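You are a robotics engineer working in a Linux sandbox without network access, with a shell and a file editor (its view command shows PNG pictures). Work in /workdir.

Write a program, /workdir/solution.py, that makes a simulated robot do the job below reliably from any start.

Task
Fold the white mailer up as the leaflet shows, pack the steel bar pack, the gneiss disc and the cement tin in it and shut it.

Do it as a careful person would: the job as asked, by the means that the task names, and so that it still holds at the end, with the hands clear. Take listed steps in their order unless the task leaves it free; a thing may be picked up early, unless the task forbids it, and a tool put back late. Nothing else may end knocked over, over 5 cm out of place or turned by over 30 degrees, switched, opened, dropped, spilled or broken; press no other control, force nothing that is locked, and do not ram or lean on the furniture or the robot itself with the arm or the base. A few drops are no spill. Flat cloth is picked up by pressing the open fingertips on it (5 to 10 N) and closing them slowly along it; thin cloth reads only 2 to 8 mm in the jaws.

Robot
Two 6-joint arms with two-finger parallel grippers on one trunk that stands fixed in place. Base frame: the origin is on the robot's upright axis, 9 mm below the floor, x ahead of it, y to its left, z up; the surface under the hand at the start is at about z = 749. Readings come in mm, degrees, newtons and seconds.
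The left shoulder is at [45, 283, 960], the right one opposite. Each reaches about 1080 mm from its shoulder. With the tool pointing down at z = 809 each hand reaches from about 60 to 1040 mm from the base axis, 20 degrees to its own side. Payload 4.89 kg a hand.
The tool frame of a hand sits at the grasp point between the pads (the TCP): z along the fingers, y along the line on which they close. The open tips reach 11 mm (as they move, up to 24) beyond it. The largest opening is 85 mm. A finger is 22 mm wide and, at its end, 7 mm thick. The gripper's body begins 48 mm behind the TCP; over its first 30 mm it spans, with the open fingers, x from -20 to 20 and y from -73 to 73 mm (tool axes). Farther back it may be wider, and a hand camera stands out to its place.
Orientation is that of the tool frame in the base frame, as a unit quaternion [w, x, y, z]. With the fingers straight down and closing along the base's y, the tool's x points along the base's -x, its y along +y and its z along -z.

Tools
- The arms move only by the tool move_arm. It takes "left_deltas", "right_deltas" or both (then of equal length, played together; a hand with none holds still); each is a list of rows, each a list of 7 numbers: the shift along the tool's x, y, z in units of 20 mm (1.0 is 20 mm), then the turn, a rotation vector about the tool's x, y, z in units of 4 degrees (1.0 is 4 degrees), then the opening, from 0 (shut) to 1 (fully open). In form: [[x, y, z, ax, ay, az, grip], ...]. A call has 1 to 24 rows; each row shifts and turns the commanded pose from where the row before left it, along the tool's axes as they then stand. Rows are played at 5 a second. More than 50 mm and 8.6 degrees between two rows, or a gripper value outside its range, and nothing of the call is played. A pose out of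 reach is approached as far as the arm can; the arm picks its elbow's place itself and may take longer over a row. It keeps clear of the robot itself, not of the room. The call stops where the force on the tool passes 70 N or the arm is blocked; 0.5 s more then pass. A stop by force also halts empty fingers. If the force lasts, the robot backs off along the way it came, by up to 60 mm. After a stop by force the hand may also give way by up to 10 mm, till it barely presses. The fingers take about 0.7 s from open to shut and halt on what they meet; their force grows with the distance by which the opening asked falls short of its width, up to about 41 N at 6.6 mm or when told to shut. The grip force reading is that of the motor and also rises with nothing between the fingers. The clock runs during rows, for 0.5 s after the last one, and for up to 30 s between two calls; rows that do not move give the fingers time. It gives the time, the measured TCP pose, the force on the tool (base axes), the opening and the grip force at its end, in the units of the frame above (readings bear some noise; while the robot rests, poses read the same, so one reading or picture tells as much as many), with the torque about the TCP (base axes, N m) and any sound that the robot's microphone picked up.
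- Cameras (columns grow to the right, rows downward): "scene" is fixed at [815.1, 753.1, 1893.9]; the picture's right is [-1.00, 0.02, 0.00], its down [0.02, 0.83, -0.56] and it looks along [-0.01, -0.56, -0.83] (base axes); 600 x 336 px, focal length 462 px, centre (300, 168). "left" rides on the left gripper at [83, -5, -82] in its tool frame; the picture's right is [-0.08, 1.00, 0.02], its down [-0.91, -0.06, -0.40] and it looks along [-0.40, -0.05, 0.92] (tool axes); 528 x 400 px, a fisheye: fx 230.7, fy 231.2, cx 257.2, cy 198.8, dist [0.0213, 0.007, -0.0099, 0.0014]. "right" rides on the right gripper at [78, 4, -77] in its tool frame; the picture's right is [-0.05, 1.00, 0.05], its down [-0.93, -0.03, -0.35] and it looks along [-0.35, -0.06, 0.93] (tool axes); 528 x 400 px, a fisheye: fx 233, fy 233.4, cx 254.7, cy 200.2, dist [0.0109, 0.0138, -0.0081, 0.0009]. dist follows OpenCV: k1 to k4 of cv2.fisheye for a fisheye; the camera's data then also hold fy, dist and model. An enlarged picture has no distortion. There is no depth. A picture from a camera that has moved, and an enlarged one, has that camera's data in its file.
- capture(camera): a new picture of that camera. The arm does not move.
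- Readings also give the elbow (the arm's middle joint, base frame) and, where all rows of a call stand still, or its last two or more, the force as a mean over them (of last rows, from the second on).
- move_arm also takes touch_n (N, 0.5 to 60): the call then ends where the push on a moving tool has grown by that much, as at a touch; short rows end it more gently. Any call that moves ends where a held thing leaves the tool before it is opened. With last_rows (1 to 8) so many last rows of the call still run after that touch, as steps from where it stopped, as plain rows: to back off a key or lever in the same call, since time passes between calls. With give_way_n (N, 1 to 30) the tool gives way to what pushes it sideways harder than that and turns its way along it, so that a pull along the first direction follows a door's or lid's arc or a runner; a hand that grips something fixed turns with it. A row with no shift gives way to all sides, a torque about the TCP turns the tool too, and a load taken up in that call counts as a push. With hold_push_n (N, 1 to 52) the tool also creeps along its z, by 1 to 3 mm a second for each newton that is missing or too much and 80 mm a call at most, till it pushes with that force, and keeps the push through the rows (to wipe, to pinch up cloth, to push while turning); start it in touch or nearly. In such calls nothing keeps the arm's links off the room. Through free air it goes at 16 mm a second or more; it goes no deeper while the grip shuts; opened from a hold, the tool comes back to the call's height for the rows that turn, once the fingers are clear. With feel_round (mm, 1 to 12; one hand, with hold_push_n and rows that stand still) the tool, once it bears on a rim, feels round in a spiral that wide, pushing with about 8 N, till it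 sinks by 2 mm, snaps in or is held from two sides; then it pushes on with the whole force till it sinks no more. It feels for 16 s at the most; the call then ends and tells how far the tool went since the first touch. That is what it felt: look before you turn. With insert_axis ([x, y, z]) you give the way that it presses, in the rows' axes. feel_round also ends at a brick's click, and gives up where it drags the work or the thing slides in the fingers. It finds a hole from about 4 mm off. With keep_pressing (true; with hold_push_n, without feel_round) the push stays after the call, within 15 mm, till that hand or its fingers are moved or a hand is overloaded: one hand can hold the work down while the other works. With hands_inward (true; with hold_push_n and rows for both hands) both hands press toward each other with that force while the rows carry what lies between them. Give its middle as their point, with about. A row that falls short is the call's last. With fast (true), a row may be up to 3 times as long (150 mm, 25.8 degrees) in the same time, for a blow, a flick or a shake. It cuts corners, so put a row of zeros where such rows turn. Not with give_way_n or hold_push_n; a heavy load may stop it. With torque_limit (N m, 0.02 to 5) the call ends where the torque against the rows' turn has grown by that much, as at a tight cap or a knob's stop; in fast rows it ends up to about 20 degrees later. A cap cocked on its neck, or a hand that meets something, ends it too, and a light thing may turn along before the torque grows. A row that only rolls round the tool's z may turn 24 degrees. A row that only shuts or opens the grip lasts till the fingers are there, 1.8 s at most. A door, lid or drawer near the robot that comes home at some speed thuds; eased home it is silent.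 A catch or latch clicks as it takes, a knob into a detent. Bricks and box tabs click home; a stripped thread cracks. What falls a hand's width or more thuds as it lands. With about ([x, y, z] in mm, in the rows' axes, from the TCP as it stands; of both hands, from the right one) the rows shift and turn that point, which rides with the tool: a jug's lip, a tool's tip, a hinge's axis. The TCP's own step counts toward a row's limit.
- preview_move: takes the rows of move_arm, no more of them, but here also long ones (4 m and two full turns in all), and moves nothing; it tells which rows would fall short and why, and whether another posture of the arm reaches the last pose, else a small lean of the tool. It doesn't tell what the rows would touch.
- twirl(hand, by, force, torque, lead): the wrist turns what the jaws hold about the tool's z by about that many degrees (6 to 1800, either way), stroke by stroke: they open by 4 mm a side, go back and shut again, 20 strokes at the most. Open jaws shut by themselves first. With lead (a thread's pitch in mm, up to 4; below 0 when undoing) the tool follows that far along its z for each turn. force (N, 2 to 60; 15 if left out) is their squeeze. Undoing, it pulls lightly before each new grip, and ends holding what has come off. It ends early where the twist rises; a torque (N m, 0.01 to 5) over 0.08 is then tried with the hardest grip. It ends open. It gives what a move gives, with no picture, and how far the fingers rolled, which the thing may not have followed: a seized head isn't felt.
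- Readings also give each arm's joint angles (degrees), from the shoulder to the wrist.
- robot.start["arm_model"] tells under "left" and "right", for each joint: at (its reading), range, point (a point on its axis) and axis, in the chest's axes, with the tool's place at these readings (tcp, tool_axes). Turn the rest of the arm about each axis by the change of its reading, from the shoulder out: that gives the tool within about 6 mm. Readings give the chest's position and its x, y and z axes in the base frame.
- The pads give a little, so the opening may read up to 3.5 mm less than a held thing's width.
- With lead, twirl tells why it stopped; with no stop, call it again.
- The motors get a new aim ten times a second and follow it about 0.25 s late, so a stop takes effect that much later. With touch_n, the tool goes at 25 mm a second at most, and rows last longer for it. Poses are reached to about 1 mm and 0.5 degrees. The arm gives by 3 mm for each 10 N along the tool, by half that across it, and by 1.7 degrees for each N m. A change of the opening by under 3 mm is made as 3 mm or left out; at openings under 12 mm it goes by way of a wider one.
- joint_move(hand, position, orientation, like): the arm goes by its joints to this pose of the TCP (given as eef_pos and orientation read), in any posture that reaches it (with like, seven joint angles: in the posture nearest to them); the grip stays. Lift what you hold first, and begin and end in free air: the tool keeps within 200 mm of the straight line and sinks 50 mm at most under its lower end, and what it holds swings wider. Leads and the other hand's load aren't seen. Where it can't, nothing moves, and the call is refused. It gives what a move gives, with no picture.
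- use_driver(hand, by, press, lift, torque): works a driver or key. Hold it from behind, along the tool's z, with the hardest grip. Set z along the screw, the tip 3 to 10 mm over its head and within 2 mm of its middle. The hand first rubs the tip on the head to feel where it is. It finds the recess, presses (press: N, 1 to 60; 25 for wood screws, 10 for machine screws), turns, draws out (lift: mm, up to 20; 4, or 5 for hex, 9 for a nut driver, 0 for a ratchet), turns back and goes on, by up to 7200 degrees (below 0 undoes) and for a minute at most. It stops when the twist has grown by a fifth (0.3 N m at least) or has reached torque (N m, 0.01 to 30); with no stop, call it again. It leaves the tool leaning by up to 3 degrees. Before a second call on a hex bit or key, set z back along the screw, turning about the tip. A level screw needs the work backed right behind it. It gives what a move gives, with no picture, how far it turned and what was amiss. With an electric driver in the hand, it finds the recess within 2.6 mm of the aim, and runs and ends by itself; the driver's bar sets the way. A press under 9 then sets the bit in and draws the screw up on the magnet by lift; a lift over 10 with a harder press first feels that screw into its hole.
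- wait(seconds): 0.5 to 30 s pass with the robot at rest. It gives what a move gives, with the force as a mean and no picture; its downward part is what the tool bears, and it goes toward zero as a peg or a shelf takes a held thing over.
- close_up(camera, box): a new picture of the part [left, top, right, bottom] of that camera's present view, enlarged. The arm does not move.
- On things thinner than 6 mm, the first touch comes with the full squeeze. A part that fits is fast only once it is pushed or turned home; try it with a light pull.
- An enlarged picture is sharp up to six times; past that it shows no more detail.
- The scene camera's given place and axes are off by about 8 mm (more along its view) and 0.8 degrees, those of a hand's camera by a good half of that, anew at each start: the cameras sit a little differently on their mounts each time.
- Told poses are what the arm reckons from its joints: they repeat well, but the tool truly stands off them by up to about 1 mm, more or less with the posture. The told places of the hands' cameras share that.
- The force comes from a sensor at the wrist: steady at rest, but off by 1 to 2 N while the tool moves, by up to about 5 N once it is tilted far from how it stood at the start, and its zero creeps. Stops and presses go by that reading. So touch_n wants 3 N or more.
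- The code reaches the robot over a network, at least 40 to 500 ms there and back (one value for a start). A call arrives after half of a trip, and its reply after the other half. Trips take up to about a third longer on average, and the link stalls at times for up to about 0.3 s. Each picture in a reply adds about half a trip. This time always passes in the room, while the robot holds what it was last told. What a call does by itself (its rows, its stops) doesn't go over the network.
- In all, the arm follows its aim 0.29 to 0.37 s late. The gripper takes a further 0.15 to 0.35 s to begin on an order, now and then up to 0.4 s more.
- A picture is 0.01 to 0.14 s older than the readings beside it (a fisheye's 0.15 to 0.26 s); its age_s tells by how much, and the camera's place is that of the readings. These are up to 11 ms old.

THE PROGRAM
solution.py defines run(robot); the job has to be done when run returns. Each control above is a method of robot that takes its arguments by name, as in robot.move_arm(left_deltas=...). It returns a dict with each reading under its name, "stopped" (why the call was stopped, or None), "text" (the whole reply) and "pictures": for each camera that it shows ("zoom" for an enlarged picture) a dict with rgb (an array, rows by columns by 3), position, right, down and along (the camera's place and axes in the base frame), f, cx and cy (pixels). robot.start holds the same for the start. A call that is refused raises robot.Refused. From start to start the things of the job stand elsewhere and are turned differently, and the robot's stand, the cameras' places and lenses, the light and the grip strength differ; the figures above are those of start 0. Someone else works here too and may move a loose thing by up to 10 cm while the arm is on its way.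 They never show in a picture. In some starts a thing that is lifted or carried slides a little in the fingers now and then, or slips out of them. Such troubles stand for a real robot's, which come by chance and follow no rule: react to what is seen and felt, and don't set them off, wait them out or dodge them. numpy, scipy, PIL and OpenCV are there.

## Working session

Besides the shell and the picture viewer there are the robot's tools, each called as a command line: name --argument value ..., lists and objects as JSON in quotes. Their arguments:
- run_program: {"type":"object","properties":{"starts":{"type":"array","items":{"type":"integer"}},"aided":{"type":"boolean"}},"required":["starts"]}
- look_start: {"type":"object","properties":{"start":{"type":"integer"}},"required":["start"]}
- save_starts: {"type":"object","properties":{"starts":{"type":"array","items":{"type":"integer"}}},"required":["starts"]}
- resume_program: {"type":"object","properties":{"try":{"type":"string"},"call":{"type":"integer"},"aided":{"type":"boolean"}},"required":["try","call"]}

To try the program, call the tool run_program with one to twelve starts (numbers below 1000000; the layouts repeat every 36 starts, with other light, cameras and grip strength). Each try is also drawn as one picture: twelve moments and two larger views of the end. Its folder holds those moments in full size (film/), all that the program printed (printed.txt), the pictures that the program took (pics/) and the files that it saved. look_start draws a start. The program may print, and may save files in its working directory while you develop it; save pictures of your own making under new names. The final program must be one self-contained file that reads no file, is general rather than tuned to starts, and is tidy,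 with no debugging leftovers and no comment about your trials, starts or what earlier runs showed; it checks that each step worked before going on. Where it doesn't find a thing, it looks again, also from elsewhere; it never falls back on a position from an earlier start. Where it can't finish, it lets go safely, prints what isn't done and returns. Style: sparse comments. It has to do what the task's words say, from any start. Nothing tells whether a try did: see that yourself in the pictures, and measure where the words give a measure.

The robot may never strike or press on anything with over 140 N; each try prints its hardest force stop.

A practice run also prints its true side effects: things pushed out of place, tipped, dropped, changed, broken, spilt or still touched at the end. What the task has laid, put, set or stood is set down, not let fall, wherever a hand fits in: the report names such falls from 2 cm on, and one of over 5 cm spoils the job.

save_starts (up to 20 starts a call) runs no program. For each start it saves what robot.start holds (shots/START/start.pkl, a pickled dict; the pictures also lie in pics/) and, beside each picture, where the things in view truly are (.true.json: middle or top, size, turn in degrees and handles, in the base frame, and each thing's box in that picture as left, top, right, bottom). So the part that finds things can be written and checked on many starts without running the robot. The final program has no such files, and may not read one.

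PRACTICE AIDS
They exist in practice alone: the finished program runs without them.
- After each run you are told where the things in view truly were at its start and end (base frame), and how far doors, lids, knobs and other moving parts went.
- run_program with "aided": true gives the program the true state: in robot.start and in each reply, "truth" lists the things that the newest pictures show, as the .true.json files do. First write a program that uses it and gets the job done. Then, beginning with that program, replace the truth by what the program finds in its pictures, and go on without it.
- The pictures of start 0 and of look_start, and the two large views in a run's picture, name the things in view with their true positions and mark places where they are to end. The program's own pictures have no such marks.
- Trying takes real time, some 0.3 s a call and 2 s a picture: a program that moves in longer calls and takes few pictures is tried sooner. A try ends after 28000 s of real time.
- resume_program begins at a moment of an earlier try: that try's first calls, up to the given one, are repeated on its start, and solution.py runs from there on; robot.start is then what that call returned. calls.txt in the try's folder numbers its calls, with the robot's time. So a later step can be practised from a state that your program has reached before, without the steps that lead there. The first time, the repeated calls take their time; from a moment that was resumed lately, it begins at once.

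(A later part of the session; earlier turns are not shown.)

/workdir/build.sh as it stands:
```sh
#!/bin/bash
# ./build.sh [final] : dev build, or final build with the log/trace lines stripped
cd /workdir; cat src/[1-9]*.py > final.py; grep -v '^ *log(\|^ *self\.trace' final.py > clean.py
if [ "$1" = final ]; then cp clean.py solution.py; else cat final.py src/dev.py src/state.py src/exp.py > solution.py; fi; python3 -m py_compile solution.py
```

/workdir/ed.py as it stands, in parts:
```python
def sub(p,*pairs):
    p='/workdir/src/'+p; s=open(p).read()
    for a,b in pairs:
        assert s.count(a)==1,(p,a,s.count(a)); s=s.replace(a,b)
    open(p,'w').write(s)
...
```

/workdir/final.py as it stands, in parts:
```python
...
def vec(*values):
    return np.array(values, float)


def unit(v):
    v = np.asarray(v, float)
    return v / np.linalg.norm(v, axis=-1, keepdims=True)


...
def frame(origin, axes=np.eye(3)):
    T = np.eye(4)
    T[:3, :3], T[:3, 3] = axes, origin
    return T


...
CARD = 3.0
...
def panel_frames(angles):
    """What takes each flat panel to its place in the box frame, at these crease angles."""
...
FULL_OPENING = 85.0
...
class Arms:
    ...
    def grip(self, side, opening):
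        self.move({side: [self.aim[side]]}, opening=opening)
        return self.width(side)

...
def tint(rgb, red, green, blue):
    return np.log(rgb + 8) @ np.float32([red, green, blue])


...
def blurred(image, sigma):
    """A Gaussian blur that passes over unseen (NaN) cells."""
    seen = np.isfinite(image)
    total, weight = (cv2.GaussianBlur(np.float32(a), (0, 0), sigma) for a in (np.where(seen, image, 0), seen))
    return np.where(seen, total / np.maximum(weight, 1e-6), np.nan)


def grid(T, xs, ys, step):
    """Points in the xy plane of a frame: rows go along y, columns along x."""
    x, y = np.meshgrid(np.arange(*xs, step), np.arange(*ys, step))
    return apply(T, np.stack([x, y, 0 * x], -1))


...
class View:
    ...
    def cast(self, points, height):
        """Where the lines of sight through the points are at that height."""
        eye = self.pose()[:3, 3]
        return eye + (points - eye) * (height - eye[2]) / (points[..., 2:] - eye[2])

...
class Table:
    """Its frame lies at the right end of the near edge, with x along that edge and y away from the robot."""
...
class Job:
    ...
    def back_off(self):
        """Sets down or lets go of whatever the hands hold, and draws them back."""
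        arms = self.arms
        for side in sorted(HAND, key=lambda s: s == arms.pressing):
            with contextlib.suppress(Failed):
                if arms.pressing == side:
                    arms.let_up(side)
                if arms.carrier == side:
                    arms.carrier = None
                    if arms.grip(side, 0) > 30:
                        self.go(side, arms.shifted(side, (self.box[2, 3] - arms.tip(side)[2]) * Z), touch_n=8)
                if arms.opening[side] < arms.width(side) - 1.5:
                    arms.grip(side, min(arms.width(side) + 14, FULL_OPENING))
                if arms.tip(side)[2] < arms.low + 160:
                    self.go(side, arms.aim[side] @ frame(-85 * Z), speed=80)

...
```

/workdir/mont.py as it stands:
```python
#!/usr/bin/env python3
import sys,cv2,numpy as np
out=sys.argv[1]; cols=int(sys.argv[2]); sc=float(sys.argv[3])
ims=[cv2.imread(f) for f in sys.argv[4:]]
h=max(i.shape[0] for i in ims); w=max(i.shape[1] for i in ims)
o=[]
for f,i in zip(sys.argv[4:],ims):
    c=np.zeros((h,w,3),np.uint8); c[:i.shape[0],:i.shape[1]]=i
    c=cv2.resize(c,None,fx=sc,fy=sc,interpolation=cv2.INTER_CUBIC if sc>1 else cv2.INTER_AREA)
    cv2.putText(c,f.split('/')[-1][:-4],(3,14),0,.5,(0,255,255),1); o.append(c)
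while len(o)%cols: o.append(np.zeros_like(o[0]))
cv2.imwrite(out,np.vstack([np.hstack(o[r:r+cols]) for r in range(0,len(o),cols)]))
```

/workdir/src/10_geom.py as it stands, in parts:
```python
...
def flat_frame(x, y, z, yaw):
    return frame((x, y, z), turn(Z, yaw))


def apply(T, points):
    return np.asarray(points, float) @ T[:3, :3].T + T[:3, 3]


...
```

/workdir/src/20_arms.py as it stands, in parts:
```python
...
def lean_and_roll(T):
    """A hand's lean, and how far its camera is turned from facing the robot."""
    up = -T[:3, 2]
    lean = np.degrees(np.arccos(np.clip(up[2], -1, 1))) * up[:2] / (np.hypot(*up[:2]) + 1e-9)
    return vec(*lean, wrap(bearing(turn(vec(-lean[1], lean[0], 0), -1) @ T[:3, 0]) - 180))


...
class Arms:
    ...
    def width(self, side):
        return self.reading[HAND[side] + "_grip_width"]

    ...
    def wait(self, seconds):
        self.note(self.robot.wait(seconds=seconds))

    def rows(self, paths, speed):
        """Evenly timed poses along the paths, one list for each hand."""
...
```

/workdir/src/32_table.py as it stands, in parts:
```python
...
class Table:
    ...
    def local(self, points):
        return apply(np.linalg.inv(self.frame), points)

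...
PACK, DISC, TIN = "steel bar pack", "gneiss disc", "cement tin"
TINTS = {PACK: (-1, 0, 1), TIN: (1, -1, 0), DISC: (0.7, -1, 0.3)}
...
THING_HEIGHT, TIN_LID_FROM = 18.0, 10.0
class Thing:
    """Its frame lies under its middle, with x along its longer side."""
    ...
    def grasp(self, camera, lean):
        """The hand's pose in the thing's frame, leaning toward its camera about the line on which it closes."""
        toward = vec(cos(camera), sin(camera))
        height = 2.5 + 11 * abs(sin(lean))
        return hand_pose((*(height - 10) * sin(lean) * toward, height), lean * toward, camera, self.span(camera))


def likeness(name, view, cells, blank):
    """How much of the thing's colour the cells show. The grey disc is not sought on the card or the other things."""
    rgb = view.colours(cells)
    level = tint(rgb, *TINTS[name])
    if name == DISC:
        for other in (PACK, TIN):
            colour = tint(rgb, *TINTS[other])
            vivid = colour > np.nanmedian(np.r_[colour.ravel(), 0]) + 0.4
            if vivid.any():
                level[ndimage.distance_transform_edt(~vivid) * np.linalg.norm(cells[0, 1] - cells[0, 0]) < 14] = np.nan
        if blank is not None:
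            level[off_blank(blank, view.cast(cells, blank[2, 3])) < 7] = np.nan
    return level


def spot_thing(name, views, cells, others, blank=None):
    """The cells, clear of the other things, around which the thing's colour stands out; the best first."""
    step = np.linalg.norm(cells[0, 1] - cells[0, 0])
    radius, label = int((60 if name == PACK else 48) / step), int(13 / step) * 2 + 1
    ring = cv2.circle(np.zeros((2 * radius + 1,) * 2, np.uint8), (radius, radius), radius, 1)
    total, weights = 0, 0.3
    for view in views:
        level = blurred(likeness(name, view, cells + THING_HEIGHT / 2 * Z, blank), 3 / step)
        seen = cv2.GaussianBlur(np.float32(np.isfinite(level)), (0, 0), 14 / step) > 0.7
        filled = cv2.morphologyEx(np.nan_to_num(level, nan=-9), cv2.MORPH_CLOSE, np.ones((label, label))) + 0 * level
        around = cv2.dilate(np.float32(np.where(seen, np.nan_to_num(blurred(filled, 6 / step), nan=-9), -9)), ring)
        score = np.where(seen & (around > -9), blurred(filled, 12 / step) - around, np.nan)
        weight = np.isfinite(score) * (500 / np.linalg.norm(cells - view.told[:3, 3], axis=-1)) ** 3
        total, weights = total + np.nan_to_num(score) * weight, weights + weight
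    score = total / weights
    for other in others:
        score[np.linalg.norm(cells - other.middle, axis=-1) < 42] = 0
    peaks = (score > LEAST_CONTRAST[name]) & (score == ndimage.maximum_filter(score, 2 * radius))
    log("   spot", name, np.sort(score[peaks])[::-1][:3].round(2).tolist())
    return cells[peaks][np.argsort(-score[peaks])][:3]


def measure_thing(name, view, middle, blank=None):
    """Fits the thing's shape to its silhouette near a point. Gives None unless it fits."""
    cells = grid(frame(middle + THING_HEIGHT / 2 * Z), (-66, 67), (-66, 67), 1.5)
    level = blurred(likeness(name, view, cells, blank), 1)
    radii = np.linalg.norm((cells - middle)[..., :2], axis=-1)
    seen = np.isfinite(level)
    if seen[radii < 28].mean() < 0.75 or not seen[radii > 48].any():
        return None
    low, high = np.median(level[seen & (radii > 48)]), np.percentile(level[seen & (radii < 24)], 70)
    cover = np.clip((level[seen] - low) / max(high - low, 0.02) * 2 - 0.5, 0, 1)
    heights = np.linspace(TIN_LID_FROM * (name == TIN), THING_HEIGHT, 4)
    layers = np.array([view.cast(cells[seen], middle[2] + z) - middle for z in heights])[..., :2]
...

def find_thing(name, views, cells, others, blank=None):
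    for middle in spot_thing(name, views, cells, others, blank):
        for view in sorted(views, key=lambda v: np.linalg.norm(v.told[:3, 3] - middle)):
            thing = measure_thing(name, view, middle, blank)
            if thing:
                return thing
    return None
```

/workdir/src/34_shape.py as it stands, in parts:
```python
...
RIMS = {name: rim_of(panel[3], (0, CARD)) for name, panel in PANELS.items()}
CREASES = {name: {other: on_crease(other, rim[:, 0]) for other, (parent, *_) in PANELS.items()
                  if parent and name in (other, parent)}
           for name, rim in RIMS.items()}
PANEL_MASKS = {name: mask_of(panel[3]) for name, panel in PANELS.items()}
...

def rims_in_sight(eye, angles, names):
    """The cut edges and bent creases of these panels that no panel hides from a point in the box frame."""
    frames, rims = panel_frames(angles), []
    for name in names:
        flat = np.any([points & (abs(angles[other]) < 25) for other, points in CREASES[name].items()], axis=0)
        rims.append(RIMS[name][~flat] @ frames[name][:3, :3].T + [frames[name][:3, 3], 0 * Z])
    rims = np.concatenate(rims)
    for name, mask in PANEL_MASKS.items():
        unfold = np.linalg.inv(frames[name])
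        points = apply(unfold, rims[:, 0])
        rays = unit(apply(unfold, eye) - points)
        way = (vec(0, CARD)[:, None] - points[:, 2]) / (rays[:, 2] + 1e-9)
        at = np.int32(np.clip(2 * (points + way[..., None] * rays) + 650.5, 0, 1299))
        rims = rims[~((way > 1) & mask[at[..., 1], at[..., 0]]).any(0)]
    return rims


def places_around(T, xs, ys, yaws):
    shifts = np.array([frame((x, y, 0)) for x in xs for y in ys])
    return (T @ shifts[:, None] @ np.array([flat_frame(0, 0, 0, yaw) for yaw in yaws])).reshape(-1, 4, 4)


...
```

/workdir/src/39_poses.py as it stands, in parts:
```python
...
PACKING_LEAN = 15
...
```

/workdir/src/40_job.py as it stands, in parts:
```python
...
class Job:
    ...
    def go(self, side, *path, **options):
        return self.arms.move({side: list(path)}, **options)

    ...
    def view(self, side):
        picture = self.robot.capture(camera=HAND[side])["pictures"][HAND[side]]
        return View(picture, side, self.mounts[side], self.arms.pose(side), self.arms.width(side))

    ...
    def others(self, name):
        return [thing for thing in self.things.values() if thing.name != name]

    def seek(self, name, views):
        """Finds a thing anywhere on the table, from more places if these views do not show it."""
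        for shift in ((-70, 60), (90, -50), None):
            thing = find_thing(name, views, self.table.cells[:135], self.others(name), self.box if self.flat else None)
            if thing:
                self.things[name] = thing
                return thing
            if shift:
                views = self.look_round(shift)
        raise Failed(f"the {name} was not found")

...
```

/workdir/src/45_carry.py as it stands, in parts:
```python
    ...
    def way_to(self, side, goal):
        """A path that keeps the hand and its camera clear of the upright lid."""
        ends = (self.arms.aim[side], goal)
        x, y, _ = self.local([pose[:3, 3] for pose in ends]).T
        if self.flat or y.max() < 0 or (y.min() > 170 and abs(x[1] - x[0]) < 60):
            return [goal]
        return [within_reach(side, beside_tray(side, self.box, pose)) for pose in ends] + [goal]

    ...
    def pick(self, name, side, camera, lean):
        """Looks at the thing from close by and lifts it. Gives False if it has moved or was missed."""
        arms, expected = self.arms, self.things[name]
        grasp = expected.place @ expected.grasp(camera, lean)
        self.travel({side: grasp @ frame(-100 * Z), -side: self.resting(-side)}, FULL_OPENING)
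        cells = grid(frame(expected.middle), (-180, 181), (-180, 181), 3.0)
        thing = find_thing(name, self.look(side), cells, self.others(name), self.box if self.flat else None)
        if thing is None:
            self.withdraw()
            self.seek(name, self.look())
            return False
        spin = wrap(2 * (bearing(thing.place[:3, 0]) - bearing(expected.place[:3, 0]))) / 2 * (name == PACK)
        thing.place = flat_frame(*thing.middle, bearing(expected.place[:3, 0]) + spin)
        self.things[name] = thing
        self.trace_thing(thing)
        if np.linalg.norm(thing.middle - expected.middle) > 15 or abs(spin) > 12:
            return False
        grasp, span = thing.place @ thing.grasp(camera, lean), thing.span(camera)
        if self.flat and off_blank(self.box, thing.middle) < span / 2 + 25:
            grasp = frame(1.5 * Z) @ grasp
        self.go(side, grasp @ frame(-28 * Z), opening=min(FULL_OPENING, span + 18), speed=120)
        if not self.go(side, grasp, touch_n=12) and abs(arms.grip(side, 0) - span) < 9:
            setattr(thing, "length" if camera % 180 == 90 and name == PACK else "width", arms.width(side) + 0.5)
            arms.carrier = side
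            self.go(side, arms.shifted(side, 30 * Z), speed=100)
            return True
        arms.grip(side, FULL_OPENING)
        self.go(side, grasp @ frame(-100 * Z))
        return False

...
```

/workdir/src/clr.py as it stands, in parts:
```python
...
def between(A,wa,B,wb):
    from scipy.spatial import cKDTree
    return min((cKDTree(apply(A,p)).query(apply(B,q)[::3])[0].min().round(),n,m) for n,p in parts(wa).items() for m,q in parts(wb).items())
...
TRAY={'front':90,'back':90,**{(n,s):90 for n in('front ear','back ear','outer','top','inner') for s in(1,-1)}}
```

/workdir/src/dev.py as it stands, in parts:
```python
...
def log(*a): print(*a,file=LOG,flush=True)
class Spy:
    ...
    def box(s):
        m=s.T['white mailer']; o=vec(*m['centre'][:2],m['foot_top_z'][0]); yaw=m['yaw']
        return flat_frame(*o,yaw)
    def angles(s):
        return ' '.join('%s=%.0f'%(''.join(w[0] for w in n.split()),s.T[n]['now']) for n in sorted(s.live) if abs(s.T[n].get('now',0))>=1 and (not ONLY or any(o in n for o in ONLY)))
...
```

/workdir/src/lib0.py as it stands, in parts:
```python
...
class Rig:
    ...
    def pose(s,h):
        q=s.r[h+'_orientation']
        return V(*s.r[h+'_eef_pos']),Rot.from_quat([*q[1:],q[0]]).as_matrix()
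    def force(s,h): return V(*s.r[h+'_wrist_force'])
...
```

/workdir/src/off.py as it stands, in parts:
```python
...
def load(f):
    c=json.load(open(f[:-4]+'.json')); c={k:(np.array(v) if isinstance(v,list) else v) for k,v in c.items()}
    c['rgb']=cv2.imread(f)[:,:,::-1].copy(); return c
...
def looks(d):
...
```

View /workdir/runs/075_start304/film.png

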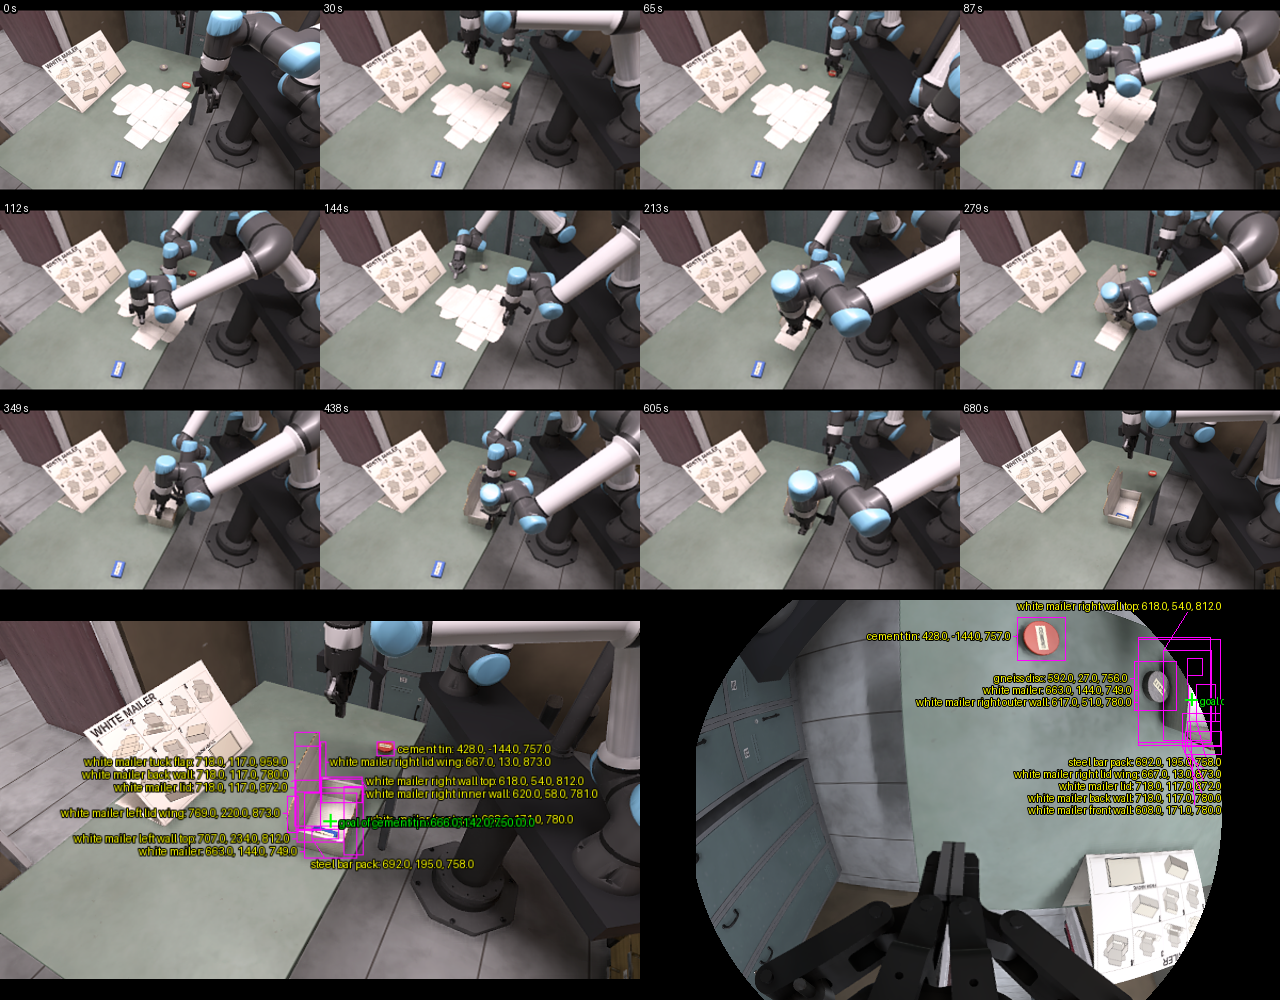

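```bash
cd /workdir && sed -n 143,160p runs/069_start258/log.txt | cut -c1-200; cat > src/exp.py <<'E'
def run(robot):
    r=Spy(robot); j=Job(r); a=j.arms; a.opening={1:0,-1:85}
    r.capture(camera='right'); r.capture(camera='left')
    j.box=flat_frame(663,144,747.3,-116); a.low=747+85
    def show(tag):
        a.wait(0.5); r.capture(camera='right')
        t=r.T['gneiss disc']
        log(tag,a.reading['clock'],'w',a.width(1),'gf',a.reading['right_grip_force'],'F',a.force(1),'in hand',apply(np.linalg.inv(a.pose(1)),t['centre']),'box',j.local(t['centre']),'tilt',t.get('tilt'),t['size'],lean_and_roll(a.pose(1)))
    show('lifted')
    t=Thing(DISC,np.eye(4),a.width(1)+.5,a.width(1)+.5)
    over=lambda x,y,z: j.box @ flat_frame(x, y, z, -90) @ t.grasp(0, PACKING_LEAN)
    path=j.way_to(1, over(250, -10, 30))+[over(175,-10,78),over(27,-10,78),over(27,-19,55)]
    for k,T in enumerate(a.rows({1:path},200)[1]):
        j.go(1,T); show(k+1)
E
./build.sh
```

```text
   fits 0.62 0.62 {'lid': 0, 'flap': 2}
273 517.1 inspected  l[-220  -71  170] e1 w0 F[2 0 0] r[220 -70 171] e1 w0 F[1 0 0] box [0 1 0 0] fw=90 liw=92 low=90 lwt=87 l=1 riw=87 row=90 rwt=93
== state 11 call 273
-- 11 packing the gneiss disc
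   spot gneiss disc [0.09]
   thing gneiss disc err [ 0.8 -2.2] size [52.8 52.8] [55. 55. 18.] 
      >> 282 stopped in row 8 (right hand): the held thing left the tool; the commanded pose is now the measured one
!! failed: a thing slipped from the fingers
   spot gneiss disc [0.08]
   spot gneiss disc [0.07]
   thing gneiss disc err [ 4.6 -1. ] size [50.4 50.4] [55. 55. 18.] 
      >> 299 stopped in row 10 (right hand): the held thing left the tool; the commanded pose is now the measured one
!! failed: a thing slipped from the fingers
   fits 0.61 0.61 {'lid': 1, 'flap': -1}
307 562.7 inspected  l[-221  -69  170] e1 w0 F[1 1 1] r[219 -72 171] e1 w0 F[ 0 -1  0] box [-1  1  0  0] fw=90 liw=92 low=90 lwt=87 l=1 riw=87 row=90 rwt=93
   fits 0.68 0.68 {}
   in tray -0.03
311 568.0 looked in  l[-29  -1 144] e1 w85 F[0 1 0] r[225 -69 183] e1 w85 F[0 0 0] box [0 1 1 0] bw=90 fw=90 liw=92 low=90 lwt=87 l=1 riw=87 rwt=93
```

resume_program --try "075_start304" --call 256 --aided true

```text
start 304: the program ran to its end; ended at 637 s after 43 calls; force stops 0; side effects: sp disc was dropped, not set down; gneiss disc was let fall 7 cm into its place; picture: runs/076_start304/film.png
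truly, at the start (base frame, mm): white mailer middle [691.0, 150.0, 749.0], turned -134.0 degrees; steel bar pack middle [917.0, 438.0, 755.0], turned 73.0 degrees; white mailer inside top [694.0, 147.0, 750.0], turned -134.0 degrees; gneiss disc middle [605.0, -244.0, 756.0], turned -90.0 degrees; cement tin middle [499.0, -34.0, 757.0], turned -27.0 degrees; white mailer left front ear middle [712.0, 305.0, 749.0], turned to -0.0 degrees (shut 90.0, open 0.0); white mailer front wall middle [624.0, 214.0, 749.0], turned to 0.0 degrees (shut 90.0, open 0.0); white mailer right inner wall middle [550.0, 2.0, 749.0], turned to 0.0 degrees (shut 90.0, open 0.0); white mailer right wall top middle [573.0, 27.0, 749.0], turned to 0.0 degrees (shut 90.0, open 0.0); white mailer right back ear middle [669.0, -6.0, 749.0], turned to 0.0 degrees (shut 90.0, open 0.0); white mailer right outer wall middle [597.0, 52.0, 749.0], turned to 0.0 degrees (shut 90.0, open 0.0); white mailer right lid wing middle [745.0, -62.0, 749.0], turned to 0.0 degrees (shut 90.0, open 0.0); white mailer left outer wall middle [784.0, 248.0, 749.0], turned to 0.0 degrees (shut 90.0, open 0.0); white mailer left wall top middle [808.0, 273.0, 749.0], turned to 0.0 degrees (shut 90.0, open 0.0); white mailer right front ear middle [536.0, 121.0, 749.0], turned to -0.0 degrees (shut 90.0, open 0.0); white mailer left inner wall middle [832.0, 298.0, 749.0], turned to 0.0 degrees (shut 90.0, open 0.0)
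truly, at the end (base frame, mm): white mailer middle [663.0, 144.0, 749.0], turned -116.0 degrees; steel bar pack middle [692.0, 195.0, 758.0], turned -30.0 degrees; white mailer inside top [666.0, 142.0, 750.0], turned -116.0 degrees; gneiss disc middle [580.0, 4.0, 756.0], turned -148.0 degrees; cement tin middle [428.0, -144.0, 757.0], turned -26.0 degrees; white mailer front wall middle [608.0, 171.0, 780.0], turned to 90.1 degrees (shut 90.0, open 0.0); white mailer right wall top middle [618.0, 54.0, 812.0], turned to 85.4 degrees (shut 90.0, open 0.0); white mailer right inner wall middle [620.0, 58.0, 781.0], turned to 93.9 degrees (shut 90.0, open 0.0); white mailer right outer wall middle [617.0, 51.0, 780.0], turned to 89.6 degrees (shut 90.0, open 0.0); white mailer back wall middle [718.0, 117.0, 780.0], turned to 89.8 degrees (shut 90.0, open 0.0); white mailer lid middle [718.0, 117.0, 872.0], turned to 0.3 degrees (shut 90.0, open 0.0); white mailer right lid wing middle [667.0, 13.0, 873.0], turned to 0.0 degrees (shut 90.0, open 0.0); white mailer left wall top middle [707.0, 234.0, 812.0], turned to 87.7 degrees (shut 90.0, open 0.0); white mailer left inner wall middle [706.0, 230.0, 781.0], turned to 91.7 degrees (shut 90.0, open 0.0); white mailer left outer wall middle [709.0, 237.0, 780.0], turned to 89.6 degrees (shut 90.0, open 0.0); white mailer tuck flap middle [718.0, 117.0, 959.0], turned to 0.1 degrees (shut 90.0, open 0.0)
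truly, parts that move: white mailer left front ear turns from 90 (shut) to 0 (open) degrees: -0 at the start, -27.9 to 162.7 on the way, 89.5 at the end; white mailer front wall turns from 90 (shut) to 0 (open) degrees: 0 at the start, -4.1 to 146.8 on the way, 90.1 at the end; white mailer right inner wall turns from 90 (shut) to 0 (open) degrees: 0 at the start, 0 to 120.5 on the way, 93.9 at the end; white mailer right wall top turns from 90 (shut) to 0 (open) degrees: 0 at the start, 0 to 99.2 on the way, 85.4 at the end; white mailer right back ear turns from 90 (shut) to 0 (open) degrees: 0 at the start, -16.8 to 156.1 on the way, 89.5 at the end; white mailer right outer wall turns from 90 (shut) to 0 (open) degrees: 0 at the start, 0 to 90.4 on the way, 89.6 at the end; white mailer right lid wing turns from 90 (shut) to 0 (open) degrees: 0 at the start, 0 to 0 on the way, 0 at the end; white mailer left outer wall turns from 90 (shut) to 0 (open) degrees: 0 at the start, 0 to 90.5 on the way, 89.6 at the end
```

```bash
cd /workdir && cat runs/076_start304/log.txt | cut -c1-220
```

```text
lifted 594.6 w 57.8 gf 39.3 F [ 0.8  0.  -2.5] in hand [ 4.2 -0.4 15.2] box [211.4 -15.9  39.7] tilt 0 [58.0, 58.0, 18.0] [-14.9  -0.    0. ]
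1 597.7 w 57.8 gf 39.1 F [ 1.1  0.2 -1.9] in hand [ 3.7 -0.6 15.6] box [219.9 -15.1  38.7] tilt 0 [58.0, 58.0, 18.0] [-14.9   1.4  -5.7]
2 601.0 w 57.8 gf 39.8 F [ 1.3  0.  -2.1] in hand [ 4.3 -0.4 15.2] box [228.8 -15.2  38.7] tilt 0 [58.0, 58.0, 18.0] [-14.6   3.  -11.8]
3 604.2 w 57.8 gf 39.4 F [ 1.4  0.2 -2.3] in hand [ 4.1 -0.4 15.7] box [237.3 -14.4  37.7] tilt 0 [58.0, 58.0, 18.0] [-14.2   4.5 -17.5]
4 607.2 w 57.8 gf 39.6 F [ 1.  -0.1 -2.3] in hand [ 4.1  0.1 15.6] box [245.8 -13.6  37.7] tilt 0 [58.0, 58.0, 18.0] [-13.8   6.  -23.8]
5 610.3 w 57.8 gf 39.7 F [ 0.4 -0.8 -2.5] in hand [ 4.5 -0.6 15.6] box [231.5 -13.9  49.7] tilt 0 [58.0, 58.0, 18.0] [-13.5   6.4 -25.6]
6 613.6 w 57.8 gf 39.4 F [ 0.5 -1.1 -2.5] in hand [ 3.8  0.  15.5] box [199.3 -14.   69.7] tilt 0 [58.0, 58.0, 18.0] [-13.5   6.4 -25.6]
      >> 23 stopped in row 1 (right hand): the held thing left the tool; the commanded pose is now the measured one
7 617.0 w 0.0 gf 32.3 F [ 0.5 -1.  -1. ] in hand [23.7  3.5 90.3] box [162.2 -13.2   8.7] tilt 0 [58.0, 58.0, 18.0] [-13.5   6.4 -26. ]
8 620.1 w 0.0 gf 32.2 F [ 0.2 -1.1 -1.2] in hand [ 23.3 -32.4  90. ] box [162.2 -13.2   8.7] tilt 0 [58.0, 58.0, 18.0] [-13.5   6.5 -26. ]
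9 623.2 w 0.0 gf 32.2 F [ 0.3 -1.1 -1. ] in hand [ 23.6 -69.8  90.1] box [162.2 -13.2   8.7] tilt 0 [58.0, 58.0, 18.0] [-13.5   6.4 -26. ]
10 626.3 w 0.0 gf 32.2 F [ 0.3 -0.8 -1.2] in hand [  23.2 -107.    89.7] box [162.2 -13.2   8.7] tilt 0 [58.0, 58.0, 18.0] [-13.5   6.5 -26. ]
11 629.5 w 0.0 gf 32.1 F [ 0.2 -0.9 -1.3] in hand [  22.5 -135.    87.8] box [162.2 -13.2   8.7] tilt 0 [58.0, 58.0, 18.0] [-13.5   6.5 -26. ]
12 632.6 w 0.0 gf 32.9 F [ 0.6 -0.6 -0.4] in hand [  15.7 -134.7   79.1] box [162.2 -13.2   8.7] tilt 0 [58.0, 58.0, 18.0] [-13.5   6.5 -26. ]
13 635.9 w 0.0 gf 31.7 F [ 0.9 -0.5 -0.6] in hand [   9.2 -135.    69.9] box [162.2 -13.2   8.7] tilt 0 [58.0, 58.0, 18.0] [-13.5   6.5 -26. ]
```

```bash
cd /workdir
cat src/off.py; sed -n 160,175p runs/069_start258/log.txt | cut -c1-200; ls src; ls /tmp/*.py; cat st.py; P=runs/075_start304/pics; ./mont.py pics/m.png 3 0.75 $P/308_right.png $P/316_right.png $P/317_left.png $P/321_right.png $P/327_right.png $P/331_right.png
```

```text
"""offline helpers"""
import numpy as np, json, cv2, glob, pickle
def load(f):
    c=json.load(open(f[:-4]+'.json')); c={k:(np.array(v) if isinstance(v,list) else v) for k,v in c.items()}
    c['rgb']=cv2.imread(f)[:,:,::-1].copy(); return c
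def project(c,P):
    d=np.asarray(P,float)-c['position']; x,y,z=d@c['right'],d@c['down'],d@c['along']
    if c.get('model')=='fisheye':
        r=np.hypot(x,y)+1e-9; t=np.arctan2(r,z); k=c['dist']; s=t*(1+k[0]*t**2+k[1]*t**4+k[2]*t**6+k[3]*t**8)/r
        s=np.where(t<1.25,s,1e3)
    else: s=1/np.maximum(z,1e-3)
    return np.stack([c['cx']+c['f']*x*s,c['cy']+c.get('fy',c['f'])*y*s],-1)
def warp(c,P):
    u=project(c,P).astype(np.float32); return cv2.remap(c['rgb'],u[...,0],u[...,1],cv2.INTER_LINEAR)
def truth(i):
    T={}
    for f in glob.glob(f'/workdir/shots/{i}/pics/*.true.json'):
        for t in json.load(open(f))['things']: T[t['name']]=t
    return T
def start(i): return pickle.load(open(f'/workdir/shots/{i}/start.pkl','rb'))
def true_box(i):
    import final
    m=truth(i)['white mailer']; return final.flat_frame(*m['centre'][:2],m['foot_top_z'][0],m['yaw'])
def start_views(i):
    import final
    s=start(i); a=final.Arms(type('R',(),{'start':s})); return [final.View(s['pictures'][final.HAND[h]],h,np.zeros(6),a.pose(h),a.width(h)) for h in(-1,1)]
def xyyaw(T): return np.r_[T[:3,3],np.degrees(np.arctan2(T[1,0],T[0,0]))]
def saved_views(d):
    import final
    o,T=pickle.load(open(f'/workdir/runs/{d}/views.pkl','rb')); M={1:np.zeros(6),-1:np.zeros(6)}
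    return [(t,final.View(p,s,M[s],H,w)) for t,p,s,H,w in o],T
def show(ims,cols,f='/workdir/pics/m.png'):
    ims=[np.uint8(np.clip(np.nan_to_num(i),0,255)) for i in ims]; ims=[np.dstack([i]*3) if i.ndim==2 else i[...,::-1] for i in ims]
    h=max(i.shape[0] for i in ims); w=max(i.shape[1] for i in ims); ims=[np.pad(i,((0,h-i.shape[0]+2),(0,w-i.shape[1]+2),(0,0))) for i in ims]
    while len(ims)%cols: ims.append(ims[0]*0)
    cv2.imwrite(f,np.vstack([np.hstack(ims[r:r+cols]) for r in range(0,len(ims),cols)]))
def looks(d):
    import final
    f=open(f'/workdir/runs/{d}/looks.pkl','rb'); out=[]
    while True:
        try: L=pickle.load(f)
        except Exception: return out
        L['V']=[final.View({**p,'rgb':cv2.imdecode(p['rgb'],1)},s,m,H,w) for p,s,m,H,w in L['views']]
        if 'white mailer' in L['T']:
            m=L['T']['white mailer']; L['true']=final.flat_frame(*m['centre'][:2],L['box'][2,3] if L['box'] is not None else 0,m['yaw'])
        out.append(L)
311 568.0 looked in  l[-29  -1 144] e1 w85 F[0 1 0] r[225 -69 183] e1 w85 F[0 0 0] box [0 1 1 0] bw=90 fw=90 liw=92 low=90 lwt=87 l=1 riw=87 rwt=93
   thing gneiss disc err [-22.4 -37. ] size [50.4 55.7] [55. 55. 18.] 
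   spot gneiss disc [0.07]
   spot gneiss disc [0.08]
   thing gneiss disc err [ 3.7 -1.1] size [51.2 51.2] [55. 55. 18.] 
      >> 327 touch
327 595.8 set down   l[-223  -70  184] e0 w85 F[0 0 1] r[ 27 -18   9] e0 w55 F[0 0 1] box [0 1 1 0] bw=90 fw=90 liw=92 low=90 lwt=87 l=1 riw=87 row=90 rwt=93
   fits 0.69 0.69 {}
   in tray 0.56
334 604.0 looked in  l[-30  -2 143] e1 w85 F[0 0 1] r[224 -70 182] e1 w85 F[0 0 0] box [1 1 0 0] bw=90 fw=90 liw=92 low=90 lwt=87 l=1 riw=87 rwt=93
   thing gneiss disc err [0.9 0.2] size [51.2 55.7] [55. 55. 18.] 
337 613.2 flap held  l[-30  -2 143] e1 w85 F[1 0 0] r[ 41  62 213] e1 w3 F[ 1 -1  1] box [1 1 0 0] bw=90 fw=90 liw=92 low=90 lwt=87 riw=87 rwt=93
339 616.9 down       l[-17 -24   9] e0 w0 F[1 0 1] r[ 41  62 213] e1 w3 F[ 2 -1  1] box [1 1 0 0] bw=90 fw=90 liw=92 low=90 lwt=87 riw=87 row=90 rwt=93
340 618.3 pushed     l[ 10 -23   8] e2 w0 F[ 1 -1  0] r[ 41  62 213] e1 w3 F[ 2 -1  1] box [1 1 0 0] bw=90 fw=90 liw=92 low=90 lwt=87 riw=87 row=90 rwt=93
      ~~ drift right [-1.5 -1.2  0.4] 0.25
   fits 0.71 0.71 {}
10_geom.py
20_arms.py
30_eyes.py
32_table.py
34_shape.py
38_slide.py
39_poses.py
40_job.py
45_carry.py
50_fold.py
60_pack.py
70_lid.py
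80_run.py
bench.py
bench_show.py
clr.py
dev.py
e1.py
exp.py
exp_full.py
exp_stress.py
fit_test.py
lib0.py
mock.py
mock_fold.py
mock_plan.py
mock_rec.py
off.py
play.py
spy.py
state.py
/tmp/a.py
/tmp/b.py
/tmp/b2.py
/tmp/b3.py
/tmp/c.py
/tmp/d.py
/tmp/e.py
/tmp/e1.py
/tmp/e2.py
/tmp/f.py
/tmp/final_bench.py
/tmp/m.py
/tmp/m2.py
/tmp/mp2.py
/tmp/sig.py
/tmp/sol_053.py
/tmp/spy.py
/tmp/t.py
/tmp/t1.py
/tmp/t2.py
/tmp/t3.py
/tmp/t4.py
/tmp/t5.py
/tmp/t6.py
#!/usr/bin/env python3
"""./st.py RUN_start tag : embeds a saved state for resumed()"""
import sys,pickle,base64,zlib,numpy as np
s=pickle.load(open(f'/workdir/runs/{sys.argv[1]}/state_{sys.argv[2]}.pkl','rb')); s['table'].pop('cells'); s['table']['room']=np.uint8(np.minimum(s['table']['room'],200)/4)
open('/workdir/src/state.py','w').write('STATE=%r\n'%base64.b64encode(zlib.compress(pickle.dumps(s))))
```

View /workdir/pics/m.png

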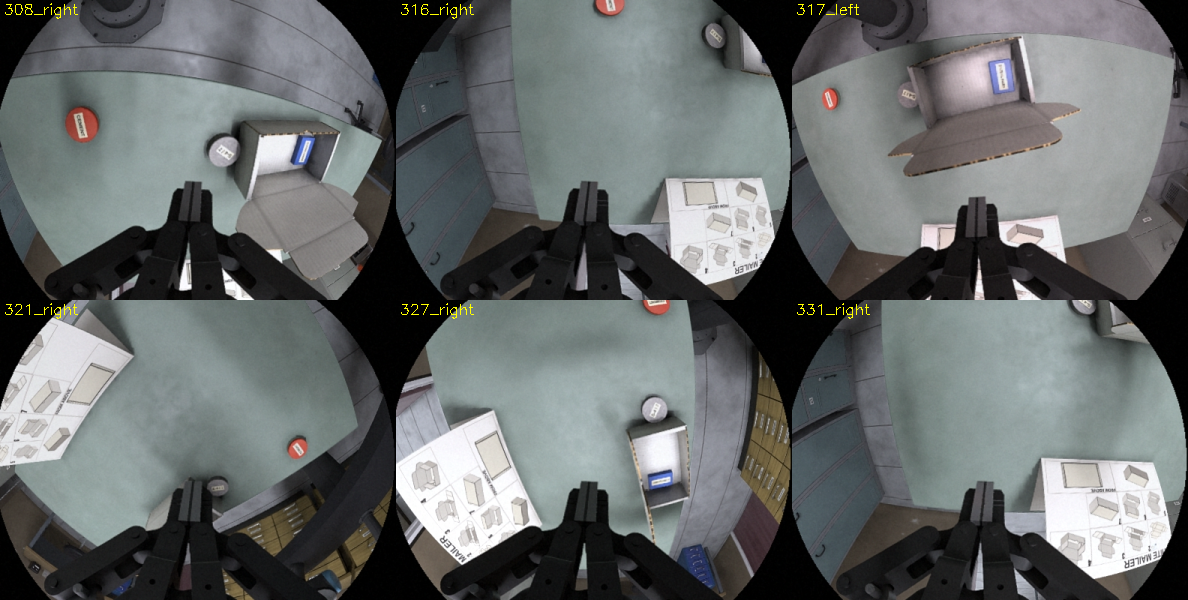

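```bash
cd /workdir && rm -rf /tmp/src_076 && cp -r src /tmp/src_076 && ./build.sh final && cp final.py /tmp/final_071.py && cmp solution.py good_071.py && python3 - <<'E'
import sys; sys.path.insert(0,'/workdir')
from ed import *
between('32_table.py','def likeness(','def spot_thing(','''def likeness(name, view, cells, grey):
    """How much of the thing's colour the cells show. The disc is not sought near grey ground or the other things."""
    rgb, step = view.colours(cells), np.linalg.norm(cells[0, 1] - cells[0, 0])
    level = tint(rgb, *TINTS[name])
    if name == DISC:
        colours = [tint(rgb, *TINTS[other]) for other in (PACK, TIN)]
        vivid = np.any([colour > np.nanmedian(np.r_[colour.ravel(), 0]) + 0.4 for colour in colours], axis=0)
        for taken, margin in ((vivid, 14), (grey(view, cells), 7)):
            if taken.any():
                level[ndimage.distance_transform_edt(~taken) * step < margin] = np.nan
    return level


''')
sub('32_table.py',('def spot_thing(name, views, cells, others, blank=None):','def spot_thing(name, views, cells, others, grey):'),
('cells + THING_HEIGHT / 2 * Z, blank)','cells + THING_HEIGHT / 2 * Z, grey)'),
('def measure_thing(name, view, middle, blank=None):','def measure_thing(name, view, middle, grey):'),
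('blurred(likeness(name, view, cells, blank), 1)','blurred(likeness(name, view, cells, grey), 1)'),
('''def find_thing(name, views, cells, others, blank=None):
    for middle in spot_thing(name, views, cells, others, blank):''','''def find_thing(name, views, cells, others, grey=None):
    for middle in spot_thing(name, views, cells, others, grey):'''),
('measure_thing(name, view, middle, blank)','measure_thing(name, view, middle, grey)'))
between('34_shape.py','def rims_in_sight(','def places_around(','''def behind_card(eye, points, frames):
    """Which points a panel hides from the eye, all in the box frame."""
    hidden = False
    for name, mask in PANEL_MASKS.items():
        unfold = np.linalg.inv(frames[name])
        flat = apply(unfold, points)
        rays = unit(apply(unfold, eye) - flat)
        way = np.subtract.outer((0, CARD), flat[..., 2]) / (rays[..., 2] + 1e-9)
        at = np.int32(np.clip(2 * (flat + way[..., None] * rays) + 650.5, 0, 1299))
        hidden = hidden | ((way > 1) & mask[at[..., 1], at[..., 0]]).any(0)
    return hidden


def rims_in_sight(eye, angles, names):
    """The cut edges and bent creases of these panels that no panel hides from the eye."""
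    frames, rims = panel_frames(angles), []
    for name in names:
        flat = np.any([points & (abs(angles[other]) < 25) for other, points in CREASES[name].items()], axis=0)
        rims.append(RIMS[name][~flat] @ frames[name][:3, :3].T + [frames[name][:3, 3], 0 * Z])
    rims = np.concatenate(rims)
    return rims[~behind_card(eye, rims[:, 0], frames)]


''')
sub('40_job.py',('''    def seek(self, name, views):''','''    def grey_ground(self, view, cells):
        """Where a view shows the card or the floor beside the table, which are as grey as the disc."""
        ground = view.cast(cells, self.box[2, 3])
        u, v, _ = np.moveaxis(self.table.local(ground), -1, 0)
        card = behind_card(self.local(view.pose()[:3, 3]), self.local(ground), panel_frames(self.angles))
        return card | (u > 0) | (v < 0)

    def seek(self, name, views):'''),
('self.others(name), self.box if self.flat else None)','self.others(name), self.grey_ground)'))
sub('45_carry.py',('self.others(name), self.box if self.flat else None)','self.others(name), self.grey_ground)'),
('''        arms.grip(side, FULL_OPENING)
        self.go(side, grasp @ frame(-100 * Z))
''','''        arms.grip(side, min(arms.width(side) + 14, FULL_OPENING))
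        self.go(side, grasp @ frame(-100 * Z))
'''))
E
./build.sh final; cat /tmp/c.py; ls runs/*/looks.pkl | wc -l; ls runs/069_start258; cat src/clr.py | head -70
```

```text
import sys,os; sys.path[:0]=['/workdir/src']
from fit_test import *
from multiprocessing import Pool
TB=pickle.load(open('/workdir/pics/tables.pkl','rb'))
def run_start_views(d,M):
    V=[]
    for h in HAND:
        c=load(f'/workdir/runs/{d}/pics/000_{HAND[h]}.png'); V.append(c)
    return V
def survey_views(d):
    L=[l for l in looks(d) if l["box"] is not None and l["tag"]!="survey"]; V=[v for l in L[:3] for v in l['V']]; M={v.side:v.mount for v in V}; S=[]
    for h,c in zip(HAND,run_start_views(d,M)):
        p,_,_,H,_=[w for w in L[0]['views'] if w[1]==h][0]; v=[v for v in V if v.side==h][0]
        told=frame(c['position'],np.column_stack([c[k] for k in('right','down','along')]))
        S.append(View(c,h,M[h],told@np.linalg.inv(v.told)@H,85))
    for v in V: v.mount=M[v.side]
    return L,S+V
def one(d):
    s=int(d.split('start')[1]); L,V=survey_views(d); o=[]; final.log=lambda *a:o.append(a[1]) if 'edge' in a[0] else 0
    b=calibrate(V,L[0]['box'],8); T=Table(V,b); E=TB[s%36][0].frame
    f=f'/workdir/runs/{d}/state_2.pkl'
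    if os.path.exists(f): E=pickle.load(open(f,'rb'))['table']['frame']
    def err(): 
        D=np.linalg.inv(E@frame(-450*X))@T.frame@frame(-450*X); return '[%.0f %.1f %.1f]'%tuple(xyyaw(D)[[0,1,3]])
    e=[err()]; T.refine_edge(V,b); e.append(err())
    S=[l for l in L if l['tag']=='study_blank'][-2:]
    if S:
        st=pickle.load(open(f,'rb')); W=S[0]['V']+S[1]['V']
        for v in W: v.mount=st['mounts'][v.side]
        T.refine_edge(W,st['box']); e.append(err())
    th={}
    for n in TINTS:
        t=find_thing(n,V,T.cells[:135],th.values(),b); e.append('%.0f'%np.linalg.norm(t.middle[:2]-L[2]['T'][n]['centre'][:2]) if t else 'NONE')
        if t: th[n]=t
    return '%d %d %s %s'%(s,0,' '.join(e),o)
if __name__=='__main__':
    with Pool(2) as p: print(*p.imap(one,[os.path.basename(d) for d in sorted(glob.glob('/workdir/runs/0[45][470]_start*')) if d[14:17] in('044','047','050') and '82' not in d]),sep='\n')
122
calls.txt
film.png
log.txt
looks.pkl
printed.txt
solution.py
state_1.pkl
state_10.pkl
state_11.pkl
state_12.pkl
state_13.pkl
state_14.pkl
state_15.pkl
state_16.pkl
state_17.pkl
state_18.pkl
state_2.pkl
state_3.pkl
state_4.pkl
state_5.pkl
state_6.pkl
state_7.pkl
state_8.pkl
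state_9.pkl
"""offline clearance checker"""
import sys; sys.path.insert(0,'/workdir')
from final import *
def boxpts(x,y,d,st=3):
    g=[np.linspace(a,b,max(2,int(abs(b-a)/st)+1)) for a,b in(x,y,d)]
    return np.stack(np.meshgrid(*g),-1).reshape(-1,3)
def parts(w):
    t=tip_length(w); P={}
    def add(n,p,z0): p=p.copy(); p[:,2]=z0-p[:,2]; P[n]=np.r_[P.get(n,np.zeros((0,3))),p]
    for s in(1,-1):
        add('pad%+d'%s,boxpts((-11,11),(s*w/2,s*(w/2+7)),(0,37),2),t)
        add('bak%+d'%s,boxpts((-7.5,7.5),(s*(w/2+7),s*(w/2+13)),(6,45),2),t)
        d0=24-t
        for d in np.arange(40+d0,103,3):
            y=np.interp(d,(40+d0,50+d0,87,103),(w/2+15,w/2+31,62+w*.03,50+w*.2))
            add('link%+d'%s,boxpts((-20,20),(s*(0 if d>72 else w/2*(72-d)/(32-d0)),s*y),(d,d)),24)
    a=np.linspace(0,360,60)
    for d in np.arange(105,320,5): add('body',np.c_[42*cos(a),42*sin(a),0*a+d],24)
    add('conn',boxpts((-55,-40),(-12,12),(105,145)),24)
    add('cam',boxpts((62,102),(-20,20),(88,128)),24); add('cam',boxpts((40,70),(-10,10),(120,160)),24)
    return P
def dist(poly,q):
    poly=np.array(poly,float); a=poly; e=np.roll(poly,-1,0)-a
    r=q[:,None,:2]-a; t=np.clip((r*e).sum(-1)/(e*e).sum(-1),0,1); d=np.linalg.norm(r-t[...,None]*e,axis=-1).min(1)
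    cr=((a[:,1]>q[:,None,1])!=(a[:,1]+e[:,1]>q[:,None,1]))&(q[:,None,0]<a[:,0]+e[:,0]*(q[:,None,1]-a[:,1])/(e[:,1]+1e-12))
    d=np.where(cr.sum(1)%2==1,-d,d); h=abs(q[:,2]-1.5)-1.5
    return np.where((d<0)&(h<0),d,np.hypot(np.maximum(d,0),np.maximum(h,0)))
def clear(T,w=0,angles={},tilt=None,lim=12):
    """parts nearer than lim to panels; negative = how far inside the outline it pierces"""
    F=panel_frames(angles); out=[]
    for n,p in parts(w).items():
        p=apply(T,p)
        if p[:,2].min()<lim/2 and not n.startswith(('pad','bak')): out.append('%s/table %.0f'%(n,p[:,2].min()))
        for k,(_,_,_,poly) in PANELS.items():
            M=F[k] if tilt is None else tilt@F[k]
            q=apply(np.linalg.inv(M),p); q=q[abs(q[:,2]-1.5)<lim+2]
            if len(q):
                d=dist(poly,q).min()
                if d<lim: out.append('%s/%s %.0f'%(n,k if isinstance(k,str) else k[0]+'%+d'%k[1],d))
    return ', '.join(out)
def between(A,wa,B,wb):
    from scipy.spatial import cKDTree
    return min((cKDTree(apply(A,p)).query(apply(B,q)[::3])[0].min().round(),n,m) for n,p in parts(wa).items() for m,q in parts(wb).items())
def seesaw(a,edge=-80):
    R=turn(X,a); p=vec(0,edge,0); return frame(p-R@p,R)
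def arm_points(side,T):
    m=vec(1,-side,1); z=T[:3,2]*m; wr=T[:3,3]*m-242.1*z-vec(60,420,960)
    hd=bearing(wr)+np.degrees(np.arcsin(133.9/np.hypot(*wr[:2]))); out=vec(cos(hd),sin(hd),0); ac=np.cross(Z,out); link=unit(np.cross(z,ac))
    e=wr-100*link; r,h=e@out,e[2]
    el=np.degrees(np.arccos(np.clip((r*r+h*h-425**2-392.3**2)/(2*425*392.3),-1,1)))
    sh=np.degrees(np.arctan2(r,h)-np.arctan2(392.3*sin(el),425+392.3*cos(el)))
    E=425*(sin(sh)*out+cos(sh)*Z); w1=e+127*ac
    caps={'w3':(wr-20*z,wr+100*z,40),'w2':(e-20*link,wr,40),'w1':(w1+45*ac,e,42),'wb':(w1,w1,58),'fore':(E-7*ac,w1,40),'elbow':(E-20*ac,E-150*ac,58),'upper':(-138*ac,E-138*ac,52)}
    return {k:((a+vec(60,420,960))*m,(b+vec(60,420,960))*m,r) for k,(a,b,r) in caps.items()}
def armclear(side,box,T,angles={},lim=25):
    F=panel_frames(angles); out=[]
    for n,(a,b,r) in arm_points(side,box@T).items():
        p=apply(np.linalg.inv(box),np.linspace(a,b,40))
        for k,(_,_,_,poly) in PANELS.items():
            d=max(dist(poly,apply(np.linalg.inv(F[k]),p)).min(),0)-r
            if d<lim: out.append('%s/%s %.0f'%(n,k if isinstance(k,str) else k[0]+'%+d'%k[1],d))
        if p[:,2].min()-r<lim and n[0]=='w': out.append('%s/table %.0f'%(n,p[:,2].min()-r))
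    return ', '.join(out)
def armarm(box,A,B):
    P=arm_points(1,box@A); Q=arm_points(-1,box@B)
    return min((np.linalg.norm(np.linspace(a,b,30)[:,None]-np.linspace(c,d,30),axis=-1).min().round()-r-q,n,m) for n,(a,b,r) in P.items() for m,(c,d,q) in Q.items())
TRAY={'front':90,'back':90,**{(n,s):90 for n in('front ear','back ear','outer','top','inner') for s in(1,-1)}}
```

```bash
cd /workdir && cat > src/bench_things.py <<'E'
"""old (/tmp/final_071.py) against present disc finder on the stored survey, pick and recover looks"""
import sys,os; os.environ['OMP_NUM_THREADS']=os.environ['OPENBLAS_NUM_THREADS']='1'; sys.path[:0]=['/workdir/src','/workdir','/tmp']
from off import *
from clr import TRAY
import final, final_071 as old
from final import *
from multiprocessing import Pool
final.log=old.log=lambda *a:0
def job(st,box,angles):
    j=Job.__new__(Job); j.box,j.angles=box,angles; t=j.table=Table.__new__(Table); t.frame=st['table']['frame']; t.cells=grid(t.frame,(-t.SEARCHED,0),(0,900),t.STEP); return j
def one(d):
    st=pickle.load(open(f'/workdir/runs/{d}/state_1.pkl','rb')); L=looks(d); out=[]
    S=[l for l in L if l['tag']=='look_round'][:3]; V=[v for l in S for v in l['V']]
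    for v in V: v.mount=st['mounts'][v.side]
    def err(t,T): return np.linalg.norm(t.middle[:2]-T[DISC]['centre'][:2]) if t else 999
    def others(T,z): return [Thing(n,flat_frame(*T[n]['centre'][:2],z,0),*T[n]['size'][:2]) for n in(PACK,TIN) if n in T]
    if not S or DISC not in S[-1]['T']: return []
    j=job(st,st['box'],{}); T=S[-1]['T']; z=j.box[2,3]; c=j.table.cells[:135]
    out.append((d,'survey',0,err(old.find_thing(DISC,V,c,others(T,z),j.box),T),err(find_thing(DISC,V,c,others(T,z),j.grey_ground),T)))
    flat=True
    for l in L:
        flat&=l['tag']!='inspect'; T=l['T']
        if l['tag'] in('pick','recover'):
            j=job(st,l['box'],{} if flat else TRAY); m=vec(*T[DISC]['centre'][:2],z)
            if min(np.linalg.norm(apply(w[3],(0,0,110))-m) for w in l['views'])<110:
                c=grid(frame(m),(-180,181),(-180,181),3.) if l['tag']=='pick' else j.table.cells[:135]
                out.append((d,l['tag'],l['n'],err(old.find_thing(DISC,l['V'],c,others(T,z),j.box if flat else None),T),err(find_thing(DISC,l['V'],c,others(T,z),j.grey_ground),T)))
    return out
if __name__=='__main__':
    D=[f.split('/')[3] for f in sorted(glob.glob('/workdir/runs/0[56]*/state_1.pkl'))]
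    with Pool(2) as p: R=[r for o in p.map(one,D,1) for r in o]
    for tag in('survey','pick','recover'):
        e=np.array([r[3:] for r in R if r[1]==tag]); print(tag,len(e),'median',np.median(e,0).round(1),'p90',np.percentile(e,90,axis=0).round(1),'>6',(e>6).sum(0))
    for r in R:
        if max(r[3:])>6: print(*r[:3],np.round(r[3:],1))
E
time python3 src/bench_things.py
```

```text
survey 58 median [1.2 1.2] p90 [2.3 2.3] >6 [1 1]
pick 109 median [2.7 2.7] p90 [4.5 4.5] >6 [2 2]
recover 2 median [3. 3.] p90 [3.9 3.9] >6 [0 0]
050_start83 pick 22 [999 999]
066_start240 survey 0 [7.1 7.1]
069_start263 pick 22 [999 999]
real	0m54.164s
user	1m40.761s
sys	0m3.627s
```

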